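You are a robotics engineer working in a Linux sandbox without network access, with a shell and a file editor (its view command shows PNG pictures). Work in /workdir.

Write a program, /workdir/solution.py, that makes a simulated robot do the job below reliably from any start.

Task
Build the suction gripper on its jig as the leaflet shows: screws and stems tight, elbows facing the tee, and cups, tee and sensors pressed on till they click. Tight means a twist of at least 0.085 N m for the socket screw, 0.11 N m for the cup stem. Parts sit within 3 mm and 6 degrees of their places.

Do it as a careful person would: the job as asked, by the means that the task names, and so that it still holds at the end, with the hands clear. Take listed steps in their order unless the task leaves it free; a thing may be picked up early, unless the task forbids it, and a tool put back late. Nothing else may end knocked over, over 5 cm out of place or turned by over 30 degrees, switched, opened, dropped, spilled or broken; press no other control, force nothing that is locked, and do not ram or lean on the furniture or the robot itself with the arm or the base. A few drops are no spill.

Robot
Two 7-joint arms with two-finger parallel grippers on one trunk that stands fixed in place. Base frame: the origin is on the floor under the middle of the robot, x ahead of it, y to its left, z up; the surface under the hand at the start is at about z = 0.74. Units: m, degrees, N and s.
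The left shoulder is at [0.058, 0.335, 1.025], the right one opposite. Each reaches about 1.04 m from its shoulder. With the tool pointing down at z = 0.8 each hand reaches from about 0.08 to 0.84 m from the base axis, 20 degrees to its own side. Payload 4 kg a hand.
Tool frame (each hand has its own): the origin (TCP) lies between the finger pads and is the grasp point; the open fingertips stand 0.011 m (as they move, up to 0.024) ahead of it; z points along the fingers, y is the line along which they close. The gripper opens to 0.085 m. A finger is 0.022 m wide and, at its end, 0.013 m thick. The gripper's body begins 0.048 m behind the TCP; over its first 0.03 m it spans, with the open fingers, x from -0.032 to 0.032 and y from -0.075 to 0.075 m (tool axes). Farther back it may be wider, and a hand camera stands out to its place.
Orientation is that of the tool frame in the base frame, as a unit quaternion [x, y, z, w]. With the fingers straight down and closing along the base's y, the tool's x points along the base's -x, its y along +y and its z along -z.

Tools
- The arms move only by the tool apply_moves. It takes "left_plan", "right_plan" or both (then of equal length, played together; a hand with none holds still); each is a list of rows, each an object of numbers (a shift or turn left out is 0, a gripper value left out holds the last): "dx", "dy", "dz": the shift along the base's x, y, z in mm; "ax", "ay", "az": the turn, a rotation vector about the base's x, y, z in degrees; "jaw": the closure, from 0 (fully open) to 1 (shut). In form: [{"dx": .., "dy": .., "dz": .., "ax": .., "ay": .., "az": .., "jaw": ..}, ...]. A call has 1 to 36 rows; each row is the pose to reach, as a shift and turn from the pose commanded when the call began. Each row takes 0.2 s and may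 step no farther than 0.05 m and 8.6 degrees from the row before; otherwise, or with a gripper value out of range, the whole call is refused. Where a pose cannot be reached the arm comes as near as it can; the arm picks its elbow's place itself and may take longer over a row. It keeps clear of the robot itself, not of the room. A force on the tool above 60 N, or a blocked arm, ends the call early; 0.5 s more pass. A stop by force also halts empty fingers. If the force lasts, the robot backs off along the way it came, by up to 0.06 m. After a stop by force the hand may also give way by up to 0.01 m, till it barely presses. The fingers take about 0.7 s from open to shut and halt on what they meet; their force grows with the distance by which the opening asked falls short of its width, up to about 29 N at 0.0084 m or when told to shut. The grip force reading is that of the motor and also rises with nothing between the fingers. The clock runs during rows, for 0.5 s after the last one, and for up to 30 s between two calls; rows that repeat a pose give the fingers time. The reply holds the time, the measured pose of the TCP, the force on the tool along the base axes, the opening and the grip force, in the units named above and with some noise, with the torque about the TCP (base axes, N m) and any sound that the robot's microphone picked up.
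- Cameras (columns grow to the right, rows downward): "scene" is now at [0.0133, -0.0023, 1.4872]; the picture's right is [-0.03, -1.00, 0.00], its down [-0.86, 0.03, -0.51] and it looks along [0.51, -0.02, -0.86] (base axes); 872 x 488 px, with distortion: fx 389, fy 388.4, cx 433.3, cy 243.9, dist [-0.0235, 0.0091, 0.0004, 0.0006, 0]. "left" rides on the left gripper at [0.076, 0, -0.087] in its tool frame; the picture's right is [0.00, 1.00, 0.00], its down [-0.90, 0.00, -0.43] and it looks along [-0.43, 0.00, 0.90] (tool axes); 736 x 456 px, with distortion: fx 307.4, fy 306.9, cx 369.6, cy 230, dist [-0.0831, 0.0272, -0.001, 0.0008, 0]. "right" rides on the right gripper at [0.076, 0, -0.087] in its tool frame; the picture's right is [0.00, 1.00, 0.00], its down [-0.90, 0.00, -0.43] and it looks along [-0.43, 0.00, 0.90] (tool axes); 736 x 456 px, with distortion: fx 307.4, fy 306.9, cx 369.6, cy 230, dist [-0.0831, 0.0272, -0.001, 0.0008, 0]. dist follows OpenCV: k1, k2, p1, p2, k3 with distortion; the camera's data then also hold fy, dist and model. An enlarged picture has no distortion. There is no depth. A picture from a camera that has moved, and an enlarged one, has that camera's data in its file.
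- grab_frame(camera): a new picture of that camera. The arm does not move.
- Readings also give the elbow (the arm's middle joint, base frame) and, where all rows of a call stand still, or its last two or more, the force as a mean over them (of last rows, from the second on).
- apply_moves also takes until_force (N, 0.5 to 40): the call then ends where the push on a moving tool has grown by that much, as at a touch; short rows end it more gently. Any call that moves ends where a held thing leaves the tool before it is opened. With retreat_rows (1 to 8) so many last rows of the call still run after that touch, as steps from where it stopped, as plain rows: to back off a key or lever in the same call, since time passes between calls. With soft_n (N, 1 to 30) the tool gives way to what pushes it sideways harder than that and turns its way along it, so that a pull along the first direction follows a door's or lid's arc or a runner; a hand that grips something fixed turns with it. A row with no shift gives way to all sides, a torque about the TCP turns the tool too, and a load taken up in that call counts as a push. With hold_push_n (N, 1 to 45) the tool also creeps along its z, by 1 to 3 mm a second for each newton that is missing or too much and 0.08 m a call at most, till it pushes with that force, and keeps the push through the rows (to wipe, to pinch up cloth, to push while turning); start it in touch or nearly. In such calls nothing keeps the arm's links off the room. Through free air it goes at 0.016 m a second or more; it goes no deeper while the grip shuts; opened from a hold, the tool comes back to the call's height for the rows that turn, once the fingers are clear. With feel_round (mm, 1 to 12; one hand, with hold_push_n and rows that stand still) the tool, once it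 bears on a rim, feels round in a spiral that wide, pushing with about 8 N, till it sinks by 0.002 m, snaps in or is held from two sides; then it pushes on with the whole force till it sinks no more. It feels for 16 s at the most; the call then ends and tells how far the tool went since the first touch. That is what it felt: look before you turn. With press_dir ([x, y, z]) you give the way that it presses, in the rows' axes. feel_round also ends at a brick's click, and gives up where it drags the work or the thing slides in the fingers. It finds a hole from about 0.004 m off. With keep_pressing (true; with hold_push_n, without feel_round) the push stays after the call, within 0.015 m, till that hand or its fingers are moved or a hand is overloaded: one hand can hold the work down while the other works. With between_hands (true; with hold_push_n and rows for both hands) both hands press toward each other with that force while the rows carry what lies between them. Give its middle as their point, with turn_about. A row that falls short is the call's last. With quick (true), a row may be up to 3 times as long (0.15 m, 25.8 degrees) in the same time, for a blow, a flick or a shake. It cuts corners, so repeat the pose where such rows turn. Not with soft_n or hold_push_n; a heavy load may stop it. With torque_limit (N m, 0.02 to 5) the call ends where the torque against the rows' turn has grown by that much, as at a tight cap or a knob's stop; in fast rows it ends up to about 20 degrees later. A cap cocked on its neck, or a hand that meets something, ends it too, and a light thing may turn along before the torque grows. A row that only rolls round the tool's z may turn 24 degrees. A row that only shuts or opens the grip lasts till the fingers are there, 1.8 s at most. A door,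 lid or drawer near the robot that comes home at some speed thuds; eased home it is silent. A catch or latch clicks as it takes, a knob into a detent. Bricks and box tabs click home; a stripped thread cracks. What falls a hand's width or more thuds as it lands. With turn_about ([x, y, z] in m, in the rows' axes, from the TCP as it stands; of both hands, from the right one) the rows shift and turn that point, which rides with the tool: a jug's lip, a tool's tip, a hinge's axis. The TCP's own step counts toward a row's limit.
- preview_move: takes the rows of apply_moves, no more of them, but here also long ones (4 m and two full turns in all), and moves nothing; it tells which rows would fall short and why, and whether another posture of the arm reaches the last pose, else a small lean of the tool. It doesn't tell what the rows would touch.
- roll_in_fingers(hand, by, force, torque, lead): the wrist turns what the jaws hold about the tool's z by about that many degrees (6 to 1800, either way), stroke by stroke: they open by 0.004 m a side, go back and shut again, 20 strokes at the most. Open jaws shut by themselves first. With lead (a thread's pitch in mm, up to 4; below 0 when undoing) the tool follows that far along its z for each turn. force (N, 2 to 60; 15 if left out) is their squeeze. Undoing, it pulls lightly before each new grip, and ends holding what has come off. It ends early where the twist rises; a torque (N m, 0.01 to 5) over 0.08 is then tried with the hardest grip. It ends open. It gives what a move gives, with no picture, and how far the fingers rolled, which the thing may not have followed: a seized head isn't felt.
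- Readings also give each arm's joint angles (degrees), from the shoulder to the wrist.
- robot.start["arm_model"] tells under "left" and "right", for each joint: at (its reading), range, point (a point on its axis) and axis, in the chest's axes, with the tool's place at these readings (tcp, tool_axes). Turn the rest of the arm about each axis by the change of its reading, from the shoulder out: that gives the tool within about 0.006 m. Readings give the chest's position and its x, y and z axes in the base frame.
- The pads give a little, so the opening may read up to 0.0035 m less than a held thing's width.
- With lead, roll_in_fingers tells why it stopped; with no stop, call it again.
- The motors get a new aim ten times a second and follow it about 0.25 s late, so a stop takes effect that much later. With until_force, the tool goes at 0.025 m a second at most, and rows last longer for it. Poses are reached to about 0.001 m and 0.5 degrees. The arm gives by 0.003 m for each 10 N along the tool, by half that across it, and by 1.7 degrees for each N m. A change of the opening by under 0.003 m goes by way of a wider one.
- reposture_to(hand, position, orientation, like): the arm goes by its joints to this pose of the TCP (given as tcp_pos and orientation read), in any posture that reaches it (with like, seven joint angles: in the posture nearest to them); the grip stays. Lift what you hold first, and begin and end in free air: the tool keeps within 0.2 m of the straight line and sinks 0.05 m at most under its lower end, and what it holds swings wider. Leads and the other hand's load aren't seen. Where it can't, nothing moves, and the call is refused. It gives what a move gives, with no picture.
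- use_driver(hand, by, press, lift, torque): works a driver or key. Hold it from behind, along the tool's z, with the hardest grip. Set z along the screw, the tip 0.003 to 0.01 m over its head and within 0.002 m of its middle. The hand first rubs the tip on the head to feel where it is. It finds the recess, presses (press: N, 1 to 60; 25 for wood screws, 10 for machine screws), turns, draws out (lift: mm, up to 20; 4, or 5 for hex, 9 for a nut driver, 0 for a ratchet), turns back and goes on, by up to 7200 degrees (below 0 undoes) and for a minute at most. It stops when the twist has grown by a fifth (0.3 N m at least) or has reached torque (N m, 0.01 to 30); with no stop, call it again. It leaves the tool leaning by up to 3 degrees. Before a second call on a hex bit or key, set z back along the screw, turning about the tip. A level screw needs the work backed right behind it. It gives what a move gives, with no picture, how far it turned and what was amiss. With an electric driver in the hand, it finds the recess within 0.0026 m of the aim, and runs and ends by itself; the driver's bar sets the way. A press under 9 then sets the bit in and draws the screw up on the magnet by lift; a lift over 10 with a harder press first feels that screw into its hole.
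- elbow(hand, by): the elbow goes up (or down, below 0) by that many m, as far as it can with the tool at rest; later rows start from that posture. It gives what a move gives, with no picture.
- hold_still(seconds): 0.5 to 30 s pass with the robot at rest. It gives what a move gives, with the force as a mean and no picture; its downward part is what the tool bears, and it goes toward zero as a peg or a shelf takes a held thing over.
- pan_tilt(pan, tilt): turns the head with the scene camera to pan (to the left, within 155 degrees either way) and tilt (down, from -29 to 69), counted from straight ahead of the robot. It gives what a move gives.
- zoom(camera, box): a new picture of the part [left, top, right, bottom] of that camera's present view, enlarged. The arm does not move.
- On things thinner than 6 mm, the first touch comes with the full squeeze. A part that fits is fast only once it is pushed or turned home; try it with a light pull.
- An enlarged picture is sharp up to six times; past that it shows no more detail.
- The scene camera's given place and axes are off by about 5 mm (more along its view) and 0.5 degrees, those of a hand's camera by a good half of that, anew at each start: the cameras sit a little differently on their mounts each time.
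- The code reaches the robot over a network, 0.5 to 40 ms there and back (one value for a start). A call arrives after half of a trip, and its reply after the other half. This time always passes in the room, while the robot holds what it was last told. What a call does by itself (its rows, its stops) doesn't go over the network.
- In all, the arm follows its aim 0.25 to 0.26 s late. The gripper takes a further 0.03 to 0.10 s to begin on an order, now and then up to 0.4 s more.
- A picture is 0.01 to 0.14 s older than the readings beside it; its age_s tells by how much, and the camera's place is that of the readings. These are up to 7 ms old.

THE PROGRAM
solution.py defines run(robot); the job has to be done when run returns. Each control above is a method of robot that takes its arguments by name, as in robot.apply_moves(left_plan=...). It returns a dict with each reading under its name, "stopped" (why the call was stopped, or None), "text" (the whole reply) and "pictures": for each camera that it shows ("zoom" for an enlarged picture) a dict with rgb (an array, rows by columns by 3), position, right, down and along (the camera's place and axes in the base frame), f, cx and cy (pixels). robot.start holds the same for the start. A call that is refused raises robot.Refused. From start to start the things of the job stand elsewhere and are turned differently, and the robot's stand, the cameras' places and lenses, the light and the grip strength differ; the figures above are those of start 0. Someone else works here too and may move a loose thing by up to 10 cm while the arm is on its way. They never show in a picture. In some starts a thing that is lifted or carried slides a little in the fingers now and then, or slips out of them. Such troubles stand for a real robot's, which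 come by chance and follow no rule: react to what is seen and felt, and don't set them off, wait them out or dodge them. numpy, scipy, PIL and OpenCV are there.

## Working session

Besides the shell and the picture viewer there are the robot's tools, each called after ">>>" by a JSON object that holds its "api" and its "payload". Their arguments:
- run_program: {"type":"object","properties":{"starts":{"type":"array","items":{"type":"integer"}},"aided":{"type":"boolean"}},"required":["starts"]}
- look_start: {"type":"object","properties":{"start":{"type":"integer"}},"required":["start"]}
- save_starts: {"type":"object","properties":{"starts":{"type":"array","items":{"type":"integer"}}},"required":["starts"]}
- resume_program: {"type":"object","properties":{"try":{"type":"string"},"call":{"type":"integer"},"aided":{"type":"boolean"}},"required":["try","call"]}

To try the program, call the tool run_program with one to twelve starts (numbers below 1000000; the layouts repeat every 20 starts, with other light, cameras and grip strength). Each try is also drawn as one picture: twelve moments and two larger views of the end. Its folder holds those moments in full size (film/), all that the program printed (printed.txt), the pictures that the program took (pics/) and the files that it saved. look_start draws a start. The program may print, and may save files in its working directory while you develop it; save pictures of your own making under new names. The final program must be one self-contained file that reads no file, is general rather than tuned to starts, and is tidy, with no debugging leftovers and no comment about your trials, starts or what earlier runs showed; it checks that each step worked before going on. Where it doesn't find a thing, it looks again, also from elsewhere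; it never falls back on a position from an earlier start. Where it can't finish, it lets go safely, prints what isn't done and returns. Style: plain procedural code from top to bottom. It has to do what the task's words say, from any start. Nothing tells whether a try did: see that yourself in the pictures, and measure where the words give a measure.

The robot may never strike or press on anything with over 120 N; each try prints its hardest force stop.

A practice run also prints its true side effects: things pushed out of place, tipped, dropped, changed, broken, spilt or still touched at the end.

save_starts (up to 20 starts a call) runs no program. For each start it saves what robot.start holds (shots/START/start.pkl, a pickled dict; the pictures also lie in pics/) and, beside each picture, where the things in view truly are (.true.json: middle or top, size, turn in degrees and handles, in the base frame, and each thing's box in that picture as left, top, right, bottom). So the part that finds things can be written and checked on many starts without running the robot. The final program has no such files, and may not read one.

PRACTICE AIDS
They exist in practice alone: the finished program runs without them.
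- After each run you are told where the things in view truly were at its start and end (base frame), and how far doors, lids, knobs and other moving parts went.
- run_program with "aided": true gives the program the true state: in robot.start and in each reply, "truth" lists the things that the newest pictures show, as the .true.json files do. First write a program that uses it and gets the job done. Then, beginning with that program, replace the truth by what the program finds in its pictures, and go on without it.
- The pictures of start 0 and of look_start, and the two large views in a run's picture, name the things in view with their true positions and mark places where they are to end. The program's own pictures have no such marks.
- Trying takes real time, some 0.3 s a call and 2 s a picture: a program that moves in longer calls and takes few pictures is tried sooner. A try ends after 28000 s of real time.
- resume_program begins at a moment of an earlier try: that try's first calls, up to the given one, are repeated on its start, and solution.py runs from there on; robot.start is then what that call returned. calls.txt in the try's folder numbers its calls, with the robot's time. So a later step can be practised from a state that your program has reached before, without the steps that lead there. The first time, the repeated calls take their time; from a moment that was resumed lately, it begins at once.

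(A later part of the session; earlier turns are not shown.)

```bash
cd /workdir && ls && wc -l src/*.py dev/*.py && cat dev/mk.sh dev/main.py
```

```text
__pycache__
dev
mont.py
pics
runs
shots
solution.py
src
start0
stats.py
v
   223 src/a_geometry.py
   166 src/b_parts.py
   165 src/c_vision.py
   262 src/d_arms.py
   218 src/e_survey.py
   138 src/f_grips.py
   187 src/g_handling.py
   241 src/h_building.py
    14 src/z_run.py
    12 dev/an1.py
    49 dev/an2.py
    66 dev/an3.py
    26 dev/an4.py
    29 dev/an5.py
    32 dev/an6.py
    14 dev/an7.py
     8 dev/an8.py
     6 dev/an9.py
    52 dev/base.py
    84 dev/fit.py
    69 dev/hooks.py
    31 dev/lib.py
     7 dev/main.py
    11 dev/mont.py
    53 dev/p18.py
    42 dev/probe.py
    46 dev/refine.py
     8 dev/show.py
  2259 total
#!/bin/sh
cd /workdir; cat $(ls src/[a-z]_*.py) dev/hooks.py ${1:-dev/main.py} > solution.py; python3 -m py_compile solution.py

_run=run
def run(robot):
    try: _run(robot)
    except Exception:
        traceback.print_exc(file=OUT); raise
    log('end', *BUILT)
```

```bash
cd /workdir && cat src/a_geometry.py src/b_parts.py
```

```text
"""Builds the suction gripper on its jig, in the order of the leaflet.

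Lengths are in mm, angles in degrees, and a pose is a 4 x 4 matrix in the base frame.
A part's own frame has its origin in the middle of its foot and z up, as it sits when built in.
"""
import collections
import functools
import itertools

import cv2
import numpy as np
from scipy import ndimage
from scipy.spatial.transform import Rotation

inv = np.linalg.inv
norm = np.linalg.norm


# ---------------------------------------------------------------- poses

def pose(x=0.0, y=0.0, z=0.0, yaw=0.0, pitch=0.0, roll=0.0):
    result = np.eye(4)
    result[:3, :3] = Rotation.from_euler("ZYX", [yaw, pitch, roll], degrees=True).as_matrix()
    result[:3, 3] = x, y, z
    return result


def nudged(start, shift=(0, 0, 0), turn=(0, 0, 0)):
    """The pose shifted, and turned about its own origin, both along the outer axes."""
    result = start.copy()
    result[:3, :3] = Rotation.from_rotvec(np.radians(turn)).as_matrix() @ start[:3, :3]
    result[:3, 3] += shift
    return result


def at_height(start, z):
    return nudged(start, (0, 0, z - start[2, 3]))


def turn_between(start, end):
    return np.degrees(Rotation.from_matrix(end[:3, :3] @ start[:3, :3].T).as_rotvec())


def carried(frame, points):
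    return np.asarray(points, float) @ frame[:3, :3].T + frame[:3, 3]


def unit(vectors):
    return vectors / np.maximum(norm(vectors, axis=-1, keepdims=True), 1e-9)


def heading(vector):
    return np.degrees(np.arctan2(vector[1], vector[0]))


def angle_between(a, b):
    return np.degrees(np.arccos(np.clip(unit(np.asarray(a, float)) @ unit(np.asarray(b, float)), -1, 1)))


def lean(frame):
    return angle_between(frame[:3, 2], (0, 0, 1))


def wrapped(angle, period=360.0):
    return (angle + period / 2) % period - period / 2


# ---------------------------------------------------------------- shapes
# A shape is a set of convex bodies: "planes" bound them, "skin" holds points on them
# (place, normal, colour) and "edges" holds points on their edges (place, direction,
# the normals of the two faces, and whether the edge shows only as an outline).

SIDES = 20
PLAIN, DARK, RED, GREEN, BLUE, BRASS, ORANGE = range(7)
NOTHING = dict(planes=np.zeros((0, SIDES + 2, 4)), edges=np.zeros((0, 13)), skin=np.zeros((0, 7)),
               corners=np.zeros((0, 3)))


def spaced(a, b, step):
    count = max(int(norm(np.subtract(b, a)) / step + 0.5), 1)
    return a + np.outer((np.arange(count) + 0.5) / count, np.subtract(b, a))


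def around(count, radius, z):
    angles = np.arange(count) * 2 * np.pi / count
    return np.c_[radius * np.cos(angles), radius * np.sin(angles), np.full(count, z)]


def rows_of(*columns):
    count = max(len(column) for column in columns if np.ndim(column) == 2)
    return np.hstack([np.broadcast_to(column, (count, np.shape(column)[-1])) for column in columns])


def bounds(lower, upper):
    sides = unit(np.cross(np.roll(lower, -1, 0) - lower, upper - lower))
    planes = np.vstack([np.c_[sides, (sides * lower).sum(1)], [0, 0, -1, -lower[0, 2]], [0, 0, 1, upper[0, 2]]])
    return np.pad(planes, ((0, SIDES - len(lower)), (0, 0)), mode="edge")


def prism(lower, upper, colour=PLAIN):
    """The body between two level polygons."""
    planes = bounds(lower, upper)
    step = np.clip(np.ptp(np.vstack([lower, upper]), axis=0).max() / 50, 0.8, 4.0)
    edges, skin = [], []
    for i in range(len(lower)):
        j = (i + 1) % len(lower)
        for a, b, other in ((lower[i], lower[j], (0, 0, -1)), (upper[i], upper[j], (0, 0, 1)),
                            (lower[j], upper[j], planes[j, :3])):
            edges.append(rows_of(spaced(a, b, step), unit(b - a), planes[i, :3], other, [0]))
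        for a, b in zip(spaced(lower[i], lower[j], 4 * step), spaced(upper[i], upper[j], 4 * step)):
            skin.append(rows_of(spaced(a, b, 4 * step), planes[i, :3], [colour]))
            for rim, level, facing in ((a, lower, -1), (b, upper, 1)):
                skin.append(rows_of([0.7 * rim + 0.3 * level.mean(0)], (0, 0, facing), [colour]))
    return dict(planes=planes[None], edges=np.vstack(edges), skin=np.vstack(skin), corners=np.vstack([lower, upper]))


def box(x0, x1, y0, y1, z0, z1, colour=PLAIN):
    corners = np.array([[x0, y0], [x1, y0], [x1, y1], [x0, y1]], float)
    return prism(rows_of(corners, [z0]), rows_of(corners, [z1]), colour)


def turned(*profile, step=0.8):
    """A round body from its profile, foot first: (radius, height), with a colour wherever a new one begins."""
    points = np.array([point[:2] for point in profile], float)
    normals = np.vstack([(0, -1), unit(np.diff(points, axis=0))[:, ::-1] * (1, -1), (0, 1)])
    planes, edges, skin, corners, colour = [], [], [], [], PLAIN
    for i, (radius, z) in enumerate(points):
        count = int(2 * np.pi * radius / step)
        soft = normals[i] @ normals[i + 1] > 0.5 and not (i and len(profile[i]) > 2)
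        colour = profile[i][2] if len(profile[i]) > 2 else colour
        edges.append(rows_of(around(count, radius, z), np.cross((0, 0, 1), around(count, 1, 0)),
                             around(count, *normals[i]), around(count, *normals[i + 1]), [soft]))
        corners.append(around(8, radius, z))
        if i in (0, len(points) - 1):
            skin.append(rows_of(around(12, 0.8 * radius, z), (0, 0, 1 if i else -1), [colour]))
        if i + 1 < len(points) and points[i + 1, 1] > z:
            planes.append(bounds(around(SIDES, radius, z), around(SIDES, *points[i + 1])))
            faces = around(96, *normals[i + 1])[1::2]
            slope = unit(points[i + 1] - points[i])
            for point in spaced(points[i], points[i + 1], step):
                edges.append(rows_of(around(48, *point), around(48, *slope), faces, np.roll(faces, 1, 0), [1]))
            for point in spaced(points[i], points[i + 1], 4 * step):
                skin.append(rows_of(around(12, *point), around(12, *normals[i + 1]), [colour]))
    return dict(planes=np.array(planes), edges=np.vstack(edges), skin=np.vstack(skin), corners=np.vstack(corners))


def circle(x, y, z, radius, facing=1, step=1.0):
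    """The rim of a hole, or a mark, on a face that looks up (1) or down (-1)."""
    count = int(2 * np.pi * radius / step)
    return dict(NOTHING, edges=rows_of(around(count, radius, z) + (x, y, 0), np.cross((0, 0, 1), around(count, 1, 0)),
                                       (0, 0, facing), (0, 0, facing), [0]))


def lines(facing, step, *ends):
    """Straight marks that show from the side that they face."""
    return dict(NOTHING, edges=np.vstack([rows_of(spaced(a, b, step), unit(np.subtract(b, a)), facing, facing, [0])
                                          for a, b in ends]))


def joined(*shapes):
    return {key: np.concatenate([shape[key] for shape in (NOTHING, *shapes)]) for key in NOTHING}


def placed(shape, frame):
    turn, shift = frame[:3, :3].T, frame[:3, 3]
    normals = shape["planes"][..., :3] @ turn
    edges, skin = shape["edges"], shape["skin"]
    return dict(planes=np.dstack([normals, shape["planes"][..., 3] + normals @ shift]),
                edges=np.c_[edges[:, :3] @ turn + shift, (edges[:, 3:12].reshape(-1, 3) @ turn).reshape(-1, 9),
                            edges[:, 12]],
                skin=np.c_[skin[:, :3] @ turn + shift, skin[:, 3:6] @ turn, skin[:, 6]],
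                corners=shape["corners"] @ turn + shift)


def in_sight(points, eye, planes):
    """Tells for each point whether no body stands between it and the eye."""
    if not len(planes) or not len(points):
        return np.ones(len(points), bool)
    flat = planes.reshape(-1, 4).astype(np.float32)
    at_point = points.astype(np.float32) @ flat[:, :3].T - flat[:, 3] + 0.2
    at_eye = flat[:, :3] @ eye.astype(np.float32) - flat[:, 3]
    fall = at_point - at_eye
    crossing = at_point / np.where(fall == 0, np.float32(1e-6), fall)
    shape = (len(points), *planes.shape[:2])
    enters = np.where(fall > 0, crossing, np.float32(0)).reshape(shape).max(2)
    leaves = np.where(fall <= 0, crossing, np.float32(1)).reshape(shape).min(2)
    return ~(np.maximum(enters, 0) < np.minimum(leaves, 1)).any(1)


def outline(shape, frame, eye, screen=NOTHING, most=500):
    """The shape's edges that the eye can see when it stands at this pose, in the shape's frame."""
    edges = shape["edges"]
    own_eye = carried(inv(frame), eye)
    ray = own_eye - edges[:, :3]
    first, second = (ray * edges[:, 6:9]).sum(1) > 0, (ray * edges[:, 9:12]).sum(1) > 0
    edges = thinned(edges[np.where(edges[:, 12] > 0, first ^ second, first | second)], most)
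    edges = edges[in_sight(edges[:, :3], own_eye, shape["planes"])]
    return edges[in_sight(carried(frame, edges[:, :3]), eye, screen["planes"]), :6]


def thinned(rows, most):
    return rows if len(rows) <= most else rows[np.linspace(0, len(rows) - 1, most).astype(int)]


def gaps(points, planes):
    """How far each point is from the bodies at least; below 0 where it is inside one."""
    result = np.full(len(points), np.inf)
    points = np.asarray(points, np.float32).T
    for body in planes.astype(np.float32):
        result = np.minimum(result, (body[:, :3] @ points - body[:, 3:]).max(0))
    return result


def middle(shape):
    return (shape["edges"][:, :3].min(0) + shape["edges"][:, :3].max(0)) / 2


def grid(radius, step):
    """Level shifts that fill a disc."""
    ticks = np.arange(-int(radius / step), int(radius / step) + 1) * step
    shifts = np.array(np.meshgrid(ticks, ticks, [0.0])).reshape(3, -1).T
    return shifts[norm(shifts, axis=1) <= radius]



# ---------------------------------------------------------------- the parts and the bench

def both(make):
    return joined(make(-1), make(1))


def sideways(shape, z, yaw=0):
    return placed(shape, pose(z=z, yaw=yaw, pitch=90))


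SHAPES = dict(
    block=joined(box(-26, 26, -22, 22, 0, 40), circle(0, 0, 0, 10.3, -1),
                 both(lambda s: joined(circle(18 * s, 0, 40, 3.3), circle(0, 14 * s, 40, 4.4)))),
    dowel=joined(turned((2.9, 0), (3.9, 1.4), (3.9, 22.6), (2.9, 24)),
                 circle(0, 0, 0, 2.9, -1, 0.5), circle(0, 0, 24, 2.9, 1, 0.5)),
    bar=joined(box(-100, 100, -21.8, 21.8, 0, 8, RED),
               *(circle(s * x, s * y, 8, r, 1, 1.5) for s in (-1, 1) for x, y, r in
                 ((18, 0, 3.5), (0, 14, 4.4), (55, 0, 4.28), (55, 0, 7.8), (87, 0, 4.28))), circle(0, 0, 8, 4.28, 1, 1.5)),
    screw=joined(turned((2.4, 0, DARK), (2.9, 0.8), (2.9, 14), (4.8, 14), (4.8, 19.7), (4.5, 20)),
                 circle(0, 0, 20, 3.1, 1, 0.8)),
    stem=joined(turned((2.8, 0), (4, 1.2), (4, 8)), prism(around(6, 9.75, 8), around(6, 9.75, 20)),
                turned((4.44, 20), (4.44, 48.5), (3.3, 50)), circle(0, 0, 50, 2.9, 1, 0.6)),
    elbow=joined(turned((8.3, 0, DARK), (9, 0.7), (9, 12.3), (8.3, 13)), circle(0, 0, 13, 5.4), circle(0, 0, 0, 5.4, -1),
                 sideways(turned((6, 6, DARK), (6, 20), (6.3, 20.2, BLUE), (6.3, 23)), 6.5)),
    spacer=joined(turned((8, 0, BRASS), (8, 10)), circle(0, 0, 10, 5.2), circle(0, 0, 0, 5.2, -1)),
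    cup=turned((8, 0, GREEN), (8, 7.6), (7, 8), (9.5, 10.6), (7, 13.5), (11, 17.8)),
    tee=joined(turned((2.5, 0), (3.8, 1.2), (3.8, 8), (7, 8, DARK), (7, 35.3), (6.4, 36)), both(lambda s: sideways(
        turned((5.8, 4, DARK), (5.8, 11.9), (5.9, 12, BLUE), (5.9, 14), (3, 14, PLAIN), (3, 30.7)), 25.8, 90 + 90 * s))),
    sensor=turned((2.9, 0), (3.9, 1.2), (3.9, 7.4), (5.95, 7.4), (5.95, 40.8, ORANGE), (5.95, 52.4), (5.4, 53)),
    jig=joined(box(-94.8, 94.8, -59.8, 59.8, 0, 15), turned((15.8, 15), (15.8, 42)), box(-8, 8, -5.7, 5.7, 42, 62)),
    tray=box(-105, 105, -80, 80, 0, 15),
    key=joined(turned((9, 0), (9, 34), (4, 34), (4, 86), step=2), box(-12, 12, -40, 40, 85, 105)),
    rest=joined(box(-85, 85, -30, 30, 0, 4), both(lambda s: box(72 * s - 5, 72 * s + 5, -27, 27, 4, 16))),
    leaflet=placed(joined(box(0, 4, -210, 210, 0, 300), box(-0.6, 0, -177, -63, 31, 56, RED),
                          box(-0.3, 0, -174, -66, 9, 78, DARK)), pose(z=4, pitch=30)),
    neighbour=joined(box(-140, 60, -700, -440, 0, 14), box(60, 260, -700, -460, 0, 75)))

# grip: height of the fingertips over the foot; closings: the step between the directions to grip it from;
# period: the turn that leaves it the same; entry, seat: height of its foot over the table where it first meets
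# its counterpart, and when home; inside: the depth at which it has found its way in;
# fallen: how it may come to lie, as (tilt, turn about its own axis).
Part = collections.namedtuple("Part", "grip closings period entry seat inside fallen")
PARTS = dict(
    block=Part(22, 90, 180, 62, 42, 18, ((90, 0), (90, 90), (180, 0))),
    dowel=Part(14.5, 15, 15, 82, 70, 9, ((90, 0),)),
    bar=Part(1.3, 180, 180, 94, 82, 10, ((8, 0), (18, 0), (30, 0), (20, 90))),
    screw=Part(14.5, 15, 15, 90, 76, 5, ((82, 0), (180, 0))),
    stem=Part(28, 15, 15, 90, 82.5, 1.8, ((90, 30), (98, 30))),
    elbow=Part(1.5, 90, 360, 133, 102.5, 4, ((90, 90),)),
    spacer=Part(1.5, 15, 15, 133, 115.5, 4, ((90, 0),)),
    cup=Part(3, 15, 15, 133, 125.5, 1.8, ((80, 0), (180, 0))),
    tee=Part(21, 180, 180, 90, 82, 1.8, ((90, 90),)),
    sensor=Part(34, 15, 15, 90, 82, 1.8, ((90, 0), (180, 0))))
ROUND = ("dowel", "screw", "spacer", "cup", "sensor")
PINS = ("dowel", "screw", "stem", "tee", "sensor")
CLICKING = ("cup", "tee", "sensor")

# length: how far it screws in; strokes: the long turns that run it down; tight: the twist in N m that the job asks for.
Thread = collections.namedtuple("Thread", "length strokes tight")
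THREADS = dict(screw=Thread(5.5, 7, 0.085), stem=Thread(3.7, 4, 0.11))

# The leaflet's steps: each part with its seat (x, y, turn) on the assembly.
STEPS = {"block": (0, 0, 0), "dowel 1": (0, -14, 0), "dowel 2": (0, 14, 0), "bar": (0, 0, 0),
         "screw 1": (-18, 0, 0), "screw 2": (18, 0, 0), "stem 1": (-55, 0, 0), "stem 2": (55, 0, 0),
         "elbow 1": (-55, 0, 0), "elbow 2": (55, 0, 180), "spacer 1": (-55, 0, 0), "spacer 2": (55, 0, 0),
         "cup 1": (-55, 0, 0), "cup 2": (55, 0, 0), "tee": (0, 0, 0), "sensor 1": (-87, 0, 0), "sensor 2": (87, 0, 0)}
TRAY_SLOTS = {"dowel 1": (-82.5, -54, 5), "dowel 2": (-27.5, -54, 5), "screw 1": (-82.5, 0, 5), "screw 2": (-82.5, 54, 5),
              "stem 1": (-27.5, 0, 7), "stem 2": (-27.5, 54, 7), "sensor 1": (27.5, 0, 7), "sensor 2": (27.5, 54, 7),
              "tee": (82, -40, 7, 90), "key": (88, 56, 14)}
TABLE = 740.0

STATE = {}
THINGS = {}
BODIES = {}
BUILT = []


def kind_of(name):
    return name.split()[0]


def put(name, frame):
    """Notes where a thing is."""
    body = placed(SHAPES[kind_of(name)], frame)
    centre = carried(frame, middle(SHAPES[kind_of(name)]))
    THINGS[name] = frame
    BODIES[name] = dict(body, centre=centre, radius=norm(body["corners"] - centre, axis=1).max())


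def forget(name):
    THINGS.pop(name, None)
    BODIES.pop(name, None)


def seat_of(name, lift=0.0, assembly=None):
    """The part's pose when it is built in, or that far over it."""
    x, y, yaw = STEPS[name]
    return (STATE["assembly"] if assembly is None else assembly) @ pose(x, y, PARTS[kind_of(name)].seat + lift, yaw)


def note_assembly(frame):
    """Notes where the spigot is and how the parts on it are turned."""
    STATE["assembly"] = pose(*frame[:2, 3], TABLE, heading(frame[:3, 0]))
    put("jig", pose(*frame[:2, 3], TABLE, heading(THINGS["jig"][:3, 0])))
    for name in BUILT:
        put(name, seat_of(name))


def others(point, radius, without=()):
    """The bodies of the things near a point, to hide what lies behind them."""
    return dict(NOTHING, planes=np.concatenate([NOTHING["planes"]] + [
        body["planes"] for name, body in BODIES.items()
        if name not in without and norm(body["centre"] - point) < radius + body["radius"]]))


def distance(shape, frame, body):
    points = carried(frame, thinned(shape["edges"], 700)[:, :3])
    return min(gaps(points, body["planes"]).min(),
               gaps(carried(inv(frame), thinned(body["edges"], 500)[:, :3]), shape["planes"]).min())


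def clearance(shape, frame, without=(), enough=12.0):
    """How near the shape at this pose comes to the table or to a thing on it, up to enough."""
    bodies = [body for name, body in BODIES.items() if name not in without]
    rough = gaps(carried(inv(frame), [body["centre"] for body in bodies]), shape["planes"])
    least = min(carried(frame, shape["corners"])[:, 2].min() - TABLE, enough)
    for body, apart in zip(bodies, rough):
        if apart - body["radius"] < least:
            least = min(least, distance(shape, frame, body))
    return least


def resting(kind, point, yaw=0, tilt=0, spin=0):
    """The part's pose when it lies like that with its middle over a point of a level surface."""
    frame = pose(yaw=yaw, pitch=tilt) @ pose(yaw=spin)
    centre = carried(frame, middle(SHAPES[kind]))
    return nudged(frame, np.subtract(point, (*centre[:2], carried(frame, SHAPES[kind]["corners"])[:, 2].min())))


def ways_to_rest(kind, step, fallen=True):
    """All poses that the part can have on a level surface, with its middle over the origin."""
    upright = 1 if kind in ROUND else 60 if kind == "stem" else PARTS[kind].period
    ways = [(0, 0), *PARTS[kind].fallen] if fallen else [(0, 0)]
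    return [resting(kind, (0, 0, 0), yaw, tilt, spin) for tilt, spin in ways
            for yaw in np.arange(0, 360 if tilt % 180 else upright, step)]


def free_places(kind, points):
    """The places over and under these points where such a part may have come to rest."""
    points = points * (1, 1, 0) + (0, 0, TABLE)
    planes = others(points.mean(0), np.ptp(points, axis=0).max() + 100)["planes"]
    levels = {0, 15} | {PARTS[name].seat + height for name, height in (("block", 40), ("bar", 8)) if name in BUILT}
    places = []
    for level in sorted(levels):
        flat = points + (0, 0, level)
        flat = flat[gaps(flat - (0, 0, 2), planes) < 0] if level else flat
        places.append(flat[gaps(flat + (0, 0, 5), planes) > 0.5])
    if kind == "bar":
        places.append(points + (0, 0, 16))
    for name, slot in TRAY_SLOTS.items():
        place = carried(THINGS["tray"], [slot[:3]])
        if kind_of(name) == kind and name not in THINGS and norm((points - place)[:, :2], axis=1).min() < 5:
            places.append(place + grid(2, 1))
    return np.vstack(places)
```

```bash
cd /workdir && cat src/c_vision.py src/d_arms.py
```

```text
# ---------------------------------------------------------------- finding shapes in pictures

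HUES = {RED: (5, 20, 0.4), GREEN: (140, 40, 0.3), BLUE: (213, 25, 0.42), BRASS: (40, 35, 0.2), ORANGE: (26, 18, 0.45)}


def project(picture, points):
    local = carried(inv(picture["camera"]), points)
    return local[..., :2] / np.maximum(local[..., 2:], 1.0) * picture["f"] + picture["centre"]


def sampled(image, pixels, border=cv2.BORDER_CONSTANT):
    pixels = np.clip(pixels, -9999, 9999).astype(np.float32)
    return cv2.remap(image, pixels[..., 0], pixels[..., 1], cv2.INTER_LINEAR, borderMode=border)


def pixels_per_mm(picture, point):
    return picture["f"] / max(carried(inv(picture["camera"]), point)[2], 1.0)


def drawn(picture, edges, frame):
    """Where these edges fall in the picture, and their directions there."""
    pixels = project(picture, carried(frame, edges[:, :3]))
    return pixels, unit(project(picture, carried(frame, edges[:, :3] + 0.1 * edges[:, 3:6])) - pixels)


def within(picture, pixels, margin=4):
    return ((pixels > margin) & (pixels < np.array(picture["rgb"].shape[1::-1]) - margin)).all(-1)


def tones(picture):
    if "tones" not in picture:
        picture["tones"] = cv2.GaussianBlur(np.sqrt(picture["rgb"].astype(np.float32) + 4), (0, 0), 1.0)
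    return picture["tones"]


def edge_field(picture, blur):
    """For each pixel, the doubled direction of the edges near it, weak ones counting almost as strong ones."""
    if "field" not in picture:
        across, along = (cv2.Sobel(tones(picture), cv2.CV_32F, *order) / 8 for order in ((1, 0), (0, 1)))
        field = np.dstack([(across ** 2 - along ** 2).sum(2), 2 * (across * along).sum(2)])
        strength = np.sqrt(norm(field, axis=2, keepdims=True)) + 1e-6
        picture["field"] = field / (strength * (strength + 0.25))
    return cv2.GaussianBlur(picture["field"], (0, 0), blur) * np.float32(np.hypot(1, blur / 2))


def colour_map(picture, colour):
    """How well each pixel fits that colour, from 0 to 1."""
    if colour not in picture:
        smooth = cv2.GaussianBlur(picture["rgb"].astype(np.float32) / 255, (0, 0), 0.8)
        hue, saturation, value = cv2.split(cv2.cvtColor(smooth, cv2.COLOR_RGB2HSV))
        if colour == DARK:
            match = np.clip((0.55 - value / np.percentile(value, 75)) / 0.15, 0, 1)
        else:
            wanted, width, least = HUES[colour]
            match = np.clip(2 - 2 * abs(wrapped(hue - wanted)) / width, 0, 1) * np.clip((saturation - least) / 0.15, 0, 1)
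        picture[colour] = match.astype(np.float32)
    return picture[colour]


def searched(picture, shape, guesses, shifts, step, screen=NOTHING):
    """Tries each guess at each shift. Gives for each shift how well its best guess fits the picture, and which it is."""
    eye, view = picture["camera"][:3, 3], inv(picture["camera"])
    centre = carried(guesses[0], middle(shape))
    field = edge_field(picture, max(0.5 * step * pixels_per_mm(picture, centre + shifts.mean(0)), 0.7))
    cells = np.unique(np.round((shifts - shifts.mean(0)) / (0.15 * norm(centre + shifts.mean(0) - eye))),
                      axis=0, return_inverse=True)[1].ravel()
    scores = np.zeros((len(shifts), len(guesses)))
    for cell in range(cells.max() + 1):
        mean = shifts[cells == cell].mean(0)
        moves = ((shifts[cells == cell] - mean) @ view[:3, :3].T).astype(np.float32)[:, None]

        def swept(points):
            local = carried(view @ frame, points).astype(np.float32) + moves
            return local[..., :2] * (np.float32(picture["f"]) / np.maximum(local[..., 2:], 1)) + picture["centre"]

        for i, guess in enumerate(guesses):
            frame = nudged(guess, mean)
            edges = outline(shape, frame, eye, screen, 140)
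            pixels, directions = drawn(picture, edges, frame)
            edges, directions = edges[within(picture, pixels, -20)], directions[within(picture, pixels, -20)]
            if len(edges) < 10:
                continue
            doubled = np.c_[directions[:, 1] ** 2 - directions[:, 0] ** 2, -2 * directions[:, 0] * directions[:, 1]]
            score = (sampled(field, swept(edges[:, :3])) * doubled).sum((1, 2)) / max(len(edges), 30)
            skin = coloured_skin(shape, frame, eye, screen)
            matches = [sampled(colour_map(picture, colour), swept(skin[skin[:, 6] == colour, :3])).mean(1)
                       for colour in np.unique(skin[:, 6])]
            fit = np.mean(matches, 0) if matches else float((shape["skin"][:, 6] == PLAIN).all())
            scores[cells == cell, i] = score * (0.25 + 0.75 * fit)
    return scores.max(1), scores.argmax(1)


def coloured_skin(shape, frame, eye, screen):
    own_eye = carried(inv(frame), eye)
    skin = shape["skin"][shape["skin"][:, 6] != PLAIN]
    skin = thinned(skin[(unit(own_eye - skin[:, :3]) * skin[:, 3:6]).sum(1) > 0.25], 60)
    skin = skin[in_sight(skin[:, :3], own_eye, shape["planes"])]
    return skin[in_sight(carried(frame, skin[:, :3]), eye, screen["planes"])]


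def best_match(picture, shape, guesses, shifts, step, screen=NOTHING):
    scores, choices = searched(picture, shape, guesses, shifts, step, screen)
    return nudged(guesses[choices[scores.argmax()]], shifts[scores.argmax()]), scores.max()


def edge_offsets(picture, pixels, directions, reach):
    """How far beside each pixel the picture has an edge of that direction, and whether it has one."""
    normals = directions[:, ::-1] * (1, -1)
    steps = np.arange(-reach - 2, reach + 2.01, 0.5)
    line = pixels[:, None] + steps[None, :, None] * normals[:, None]
    profile = sum(sampled(tones(picture), line + aside * directions[:, None], cv2.BORDER_REPLICATE)
                  for aside in (-3, -1.5, 0, 1.5, 3)) / 5
    slope = 2 * norm(ndimage.gaussian_filter1d(profile, 1.2, axis=1, order=1, mode="nearest"), axis=2)
    before, here, after = slope[:, 3:-5], slope[:, 4:-4], slope[:, 5:-3]
    merit = np.where((here >= before) & (here >= after) & (here > 0.07), here / (here + 0.3), 0)
    best = np.argmax(merit * np.exp(-(steps[4:-4] / reach) ** 2), axis=1)
    rows = np.arange(len(pixels))
    before, here, after = before[rows, best], here[rows, best], after[rows, best]
    offsets = steps[4:-4][best] + 0.25 * (before - after) / np.minimum(before - 2 * here + after, -1e-6)
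    return offsets, normals, merit[rows, best] * within(picture, pixels)


def fitted(pictures, shape, guess, slack, screen=NOTHING, reach=2.0, prior=None):
    """Moves the shape from the guess on to the edges in the pictures.

    slack holds how far it may be from the prior: three shifts and three turns along the outer axes.
    Gives the pose, and the share of the shape's visible edges that the pictures bear out.
    """
    prior = guess if prior is None else prior
    slack = np.maximum(np.array(slack, float), 1e-3)
    frame, share = guess, 0.0
    for stage in (1.0, 0.6, 0.35, 0.15, 0.0):
        rows, wants, merits, widths = [], [], [], []
        for picture in pictures:
            edges = outline(shape, frame, picture["camera"][:3, 3], screen, 900)
            pixels, directions = drawn(picture, edges, frame)
            shown = within(picture, pixels)
            if shown.sum() < 6:
                continue
            edges, pixels, directions = edges[shown], pixels[shown], directions[shown]
            points = carried(frame, edges[:, :3])
            scale = pixels_per_mm(picture, points.mean(0))
            width = max(stage * reach * scale, 0.35 * scale, 2.0)
            offsets, normals, merit = edge_offsets(picture, pixels, directions, np.ceil(width))
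            pull = np.stack([((project(picture, points + axis * 0.01) - pixels) * normals).sum(1) * 100
                             for axis in np.eye(3)], 1)
            rows.append(np.c_[pull, np.radians(np.cross(points - frame[:3, 3], pull))])
            wants.append(offsets)
            merits.append(merit)
            widths.append(np.full(len(merit), width))
        if not rows:
            return guess, 0.0
        rows, wants, merits, widths = (np.concatenate(item) for item in (rows, wants, merits, widths))
        astray = np.r_[frame[:3, 3] - prior[:3, 3], turn_between(prior, frame)]
        step = np.zeros(6)
        for _ in range(8):
            weights = merits / (1 + (3 * (wants - rows @ step) / widths) ** 2) ** 2 / widths ** 2
            weights *= min(1.0, 150 / len(weights))
            step = np.linalg.solve(rows.T * weights @ rows + np.diag(slack ** -2),
                                   rows.T * weights @ wants - astray / slack ** 2)
        frame = nudged(frame, step[:3], step[3:])
        share = float(np.mean(np.minimum(merits * 2.5, 1) * (np.abs(wants - rows @ step) < 0.55 * widths)))
    return frame, share


# ---------------------------------------------------------------- the arms

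HANDS = ("left", "right")
SIDE = dict(left=1, right=-1)
OTHER = dict(left="right", right="left")
WIDE = 85.0
TRAVEL = 965.0
AIMS = {}


def act(control, **arguments):
    reply = getattr(STATE["robot"], control)(**arguments)
    if "left_tcp_pos" in reply:
        STATE["reading"] = reply
    for line in reply["text"].splitlines():
        if "heard" in line and ("snap" in line or "click" in line):
            STATE["clicked"] = True
    return reply


def reading(hand, name):
    return np.array(STATE["reading"][f"{hand}_{name}"], float)


def measured(hand):
    result = pose(*reading(hand, "tcp_pos") * 1000)
    result[:3, :3] = Rotation.from_quat(reading(hand, "orientation")).as_matrix()
    return result


def note_aim(hand, aim=None, doubt=None):
    """Keeps track of the pose last commanded, which lies nearer to the truth than a reading does.

    After a stop it is only known from the readings; doubt is its variance in square mm.
    """
    now = measured(hand)
    if aim is None or norm(now[:3, 3] - aim[:3, 3]) > 5 or norm(turn_between(now, aim)) > 2:
        AIMS[hand] = now, 0.4
    else:
        doubt = AIMS[hand][1] if doubt is None else doubt
        gain = doubt / (doubt + 0.6)
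        AIMS[hand] = nudged(aim, gain * (now[:3, 3] - aim[:3, 3])), doubt * (1 - gain)


def tool(hand):
    """The best estimate of the tool's pose."""
    aim, doubt = AIMS[hand]
    now = measured(hand)
    return nudged(now, (aim[:3, 3] - now[:3, 3]) * 0.4 / (doubt + 0.6))


def opening(hand):
    return float(reading(hand, "opening")) * 1000


def downward(x, y, z, yaw):
    return pose(x, y, z, yaw, 180)


def tool_yaw(frame):
    return heading(frame[:3, 1]) - 90


def tip(width):
    """How far the fingertips stand ahead of the tool's origin at this opening."""
    return np.sqrt(57.15 ** 2 - (width / 2 - 5.9) ** 2) - 32.77


def rectangle(x, inner, outer, z):
    return np.array([[-x, inner, z], [x, inner, z], [x, outer, z], [-x, outer, z]], float)


@functools.lru_cache
def gripper(width):
    """The hand as a shape in its tool frame."""
    inner, end = width / 2, tip(width)
    finger = joined(box(-11, 11, inner, inner + 14, end - 8, end),
                    prism(rectangle(11, inner, inner + 36, end - 32), rectangle(11, inner, inner + 14, end - 8)),
                    prism(rectangle(20, inner, 79, -35), rectangle(20, inner, inner + 36, max(end - 31, -34))),
                    box(-20, 20, inner, 79, -48, -35))
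    return joined(finger, placed(finger, pose(yaw=180)), box(-38, 38, -76, 76, -140, -48),
                  box(-55, -38, -40, 40, -140, -55), box(38, 100, -22, 22, -140, -82), box(-55, 55, -55, 55, -290, -140))


def fingers(width):
    """The two fingers alone, which is all of the hand that can hide things from its camera."""
    return dict(NOTHING, planes=gripper(round(width, 1))["planes"][:8])


def jaw(width):
    return float(np.clip((85.3 - width) / 85.7, 0, 1))


def posture(hand, goal, margin=8):
    """Joint angles that reach the pose with the elbow up and a little outward, or None."""
    model = STATE["robot"].start["arm_model"][hand]
    joints = np.array(model["point"]) * 1000
    upper, fore = norm(joints[3] - joints[1]), norm(joints[5] - joints[3])
    shoulder = joints[1] + np.array(STATE["robot"].start["chest position"]) * 1000
    span = goal[:3, 3] - goal[:3, 2] * norm(np.array(model["tcp"]) * 1000 - joints[5]) - shoulder
    if not abs(upper - fore) + 1 < norm(span) < upper + fore - 12:
        return None
    bend = 180 - np.degrees(np.arccos((upper ** 2 + fore ** 2 - span @ span) / (2 * upper * fore)))
    lift = np.degrees(np.arcsin(fore * np.sin(np.radians(bend)) / norm(span)))
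    limits = np.array(model["range"])
    for swivel in (20, 35, 5, 50, -10):
        arm = Rotation.from_euler("ZYZ", [heading(span), angle_between(span, (0, 0, 1)), -SIDE[hand] * swivel],
                                  degrees=True) * Rotation.from_euler("y", -lift, degrees=True)
        wrist = (arm * Rotation.from_euler("y", bend, degrees=True)).inv() * Rotation.from_matrix(goal[:3, :3])
        angles = np.r_[arm.as_euler("ZYZ", degrees=True), bend, wrist.as_euler("ZYZ", degrees=True) + (0, 0, 180)]
        angles = wrapped(angles * (-SIDE[hand], 1, SIDE[hand], 1, SIDE[hand], 1, SIDE[hand]))
        if (angles > limits[:, 0] + margin).all() and (angles < limits[:, 1] - margin).all():
            return angles
    return None


def row(shift=(0, 0, 0), turn=(0, 0, 0), width=None):
    result = dict(zip(("dx", "dy", "dz", "ax", "ay", "az"), map(float, (*shift, *turn))))
    return result if width is None else dict(result, jaw=jaw(width))


def play(hand, rows, **options):
    reply = act("apply_moves", **{f"{hand}_plan": rows}, **options)
    last = [rows[-1][key] for key in ("dx", "dy", "dz", "ax", "ay", "az")]
    if reply["stopped"] or {"hold_push_n", "turn_about"} & set(options):
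        note_aim(hand)
    elif any(last):
        note_aim(hand, nudged(AIMS[hand][0], last[:3], last[3:]))
    return reply


def route(start, goal, step=40.0, spin=0.0):
    """The poses on the straight way to the goal. A wide spin tells which way round to turn."""
    spin = spin + turn_between(nudged(start, turn=(0, 0, spin)), goal)[2] if abs(spin) > 90 else 0.0
    rest = turn_between(nudged(start, turn=(0, 0, spin)), goal)
    shift = goal[:3, 3] - start[:3, 3]
    count = int(max(norm(shift) / step, (abs(spin) + norm(rest)) / 8.2)) + 1
    return [nudged(nudged(start, turn=(0, 0, spin * part)), shift * part, rest * part)
            for part in np.arange(1, count + 1) / count]


def follow(hand, poses, width=None, **options):
    """Moves the tool through the poses, and gives the last reply."""
    poses = list(poses)
    while True:
        start, rows = AIMS[hand][0], []
        while poses and len(rows) < 36 and norm(turn_between(start, poses[0])) < 170:
            frame = poses.pop(0)
            rows.append(row(frame[:3, 3] - start[:3, 3], turn_between(start, frame), width))
        reply = play(hand, rows, **options)
        if reply["stopped"] or not poses:
            return reply


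def glide(hand, *stations, width=None, step=40.0, **options):
    """Moves the tool straight from station to station."""
    poses = []
    for start, goal in zip((AIMS[hand][0], *stations), stations):
        poses += route(start, goal, step) + [goal] * ("until_force" not in options)
    return follow(hand, poses, width, **options)


def arrived(hand, goal, shift=3.0, turn=2.0):
    return norm(tool(hand)[:3, 3] - goal[:3, 3]) < shift and norm(turn_between(tool(hand), goal)) < turn


def swing(hand, goal):
    """Goes through free air by the joints, which also brings the elbow back to its place."""
    angles = posture(hand, goal)
    try:
        act("reposture_to", hand=hand, position=(goal[:3, 3] / 1000).tolist(),
            orientation=Rotation.from_matrix(goal[:3, :3]).as_quat().tolist(),
            **({} if angles is None else dict(like=angles.tolist())))
        note_aim(hand, goal, 0.0)
    except STATE["robot"].Refused:
        glide(hand, goal)


def rise(hand):
    if tool(hand)[2, 3] < TRAVEL - 10:
        glide(hand, at_height(tool(hand), TRAVEL))


def park(hand):
    goal = downward(370, 450 * SIDE[hand], 980, 30 * SIDE[hand])
    if not arrived(hand, goal, 10, 10):
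        rise(hand)
        swing(hand, goal)


def travel(hand, goal, width):
    """Brings the empty hand to a pose from above, with the other hand out of the way."""
    park(OTHER[hand])
    rise(hand)
    swing(hand, at_height(goal, max(TRAVEL, goal[2, 3])))
    glide(hand, goal, width=width)
    return arrived(hand, goal)


def set_opening(hand, width):
    """Opens or shuts the fingers; 0 gives the hardest grip."""
    play(hand, [row(width=width if width else -1)])
    return opening(hand)


# ---------------------------------------------------------------- the cameras

NOMINAL_MOUNT = pose(76, 0, -87, pitch=-25.52) @ pose(yaw=90)
MOUNTS = dict(left=NOMINAL_MOUNT, right=NOMINAL_MOUNT, scene=np.eye(4))
FINGER_MARKS = ((11, 1.52, -25, 11, 1.52, 4), (11, 6.55, -25, 11, 6.55, 4), (11, 1.5, -26.5, 11, 7, -26.5),
                (-11, 0, -20, -11, 0, 2), (-6, 0, 11, 6, 0, 11))


def camera_pose(data):
    result = np.eye(4)
    result[:3] = np.c_[data["right"], data["down"], data["along"], np.array(data["position"]) * 1000]
    return result


def photo(camera, point=None, span=None):
    """A picture without distortion; with a point, enlarged till it shows about span mm from top to bottom there."""
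    lens = STATE["robot"].start["pictures"][camera]
    size = np.array(lens["rgb"].shape[1::-1], float)
    middle, half = size / 2, size / 2
    if point is not None:
        local = carried(inv(tool(camera) @ MOUNTS[camera] if camera in HANDS else camera_pose(lens)), point)
        aside = local[:2] / local[2]
        half = size / 2 * np.clip(span / local[2] * lens["f"] / size[1], 1 / 6, 1)
        middle = aside * (1 + lens.get("dist", [0])[0] * min(aside @ aside, 1)) * lens["f"] + (lens["cx"], lens["cy"])
        middle = np.clip(middle, half, size - half)
    data = act("zoom", camera=camera, box=[*(middle - half).tolist(), *(middle + half).tolist()])["pictures"]["zoom"]
    picture = dict(rgb=np.asarray(data["rgb"]), f=data["f"], centre=np.array([data["cx"], data["cy"]]), source=camera)
    if camera not in HANDS:
        return dict(picture, camera=MOUNTS[camera] @ camera_pose(data))
    holder = camera_pose(data) @ inv(NOMINAL_MOUNT)
    holder = nudged(holder, (tool(camera)[:3, 3] - holder[:3, 3]) * 0.7, turn_between(holder, tool(camera)) / 2)
    return dict(picture, tool=holder, camera=holder @ MOUNTS[camera], opening=opening(camera))


def hiding(picture, point, without=(), radius=120):
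    """What may stand in the way in this picture of the place."""
    near = others(point, radius, without)
    hand = picture["source"]
    return joined(near, placed(fingers(picture["opening"]), picture["tool"])) if hand in HANDS else near


def calibrate(hand):
    """Finds where the hand's camera really sits, from the edges of the open fingers in its pictures."""
    inner = opening(hand) / 2
    marks = both(lambda s: lines((1, 0, -1), 1.0, *(((x0, s * (inner + y0), z0), (x1, s * (inner + y1), z1))
                 for x0, y0, z0, x1, y1, z1 in FINGER_MARKS)))
    lens = pose(*NOMINAL_MOUNT[:3, 3])
    marks = placed(marks, inv(lens))
    pictures = [dict(photo(hand, carried(tool(hand), (4, side * (inner + 3), -8)), 42), camera=NOMINAL_MOUNT)
                for side in (-1, 1)]
    shifts = np.vstack([grid(11, 0.8) + (0, 0, z) for z in np.arange(-14, 14.1, 0.8)])
    scores = sum(searched(picture, marks, [lens], shifts, 0.8)[0] for picture in pictures)
    seen, share = fitted(pictures, marks, nudged(lens, shifts[scores.argmax()]), (4, 4, 4, 0.3, 0.3, 0.3),
                         reach=1.0, prior=lens)
    MOUNTS[hand] = lens @ inv(seen) @ NOMINAL_MOUNT
    return share
```

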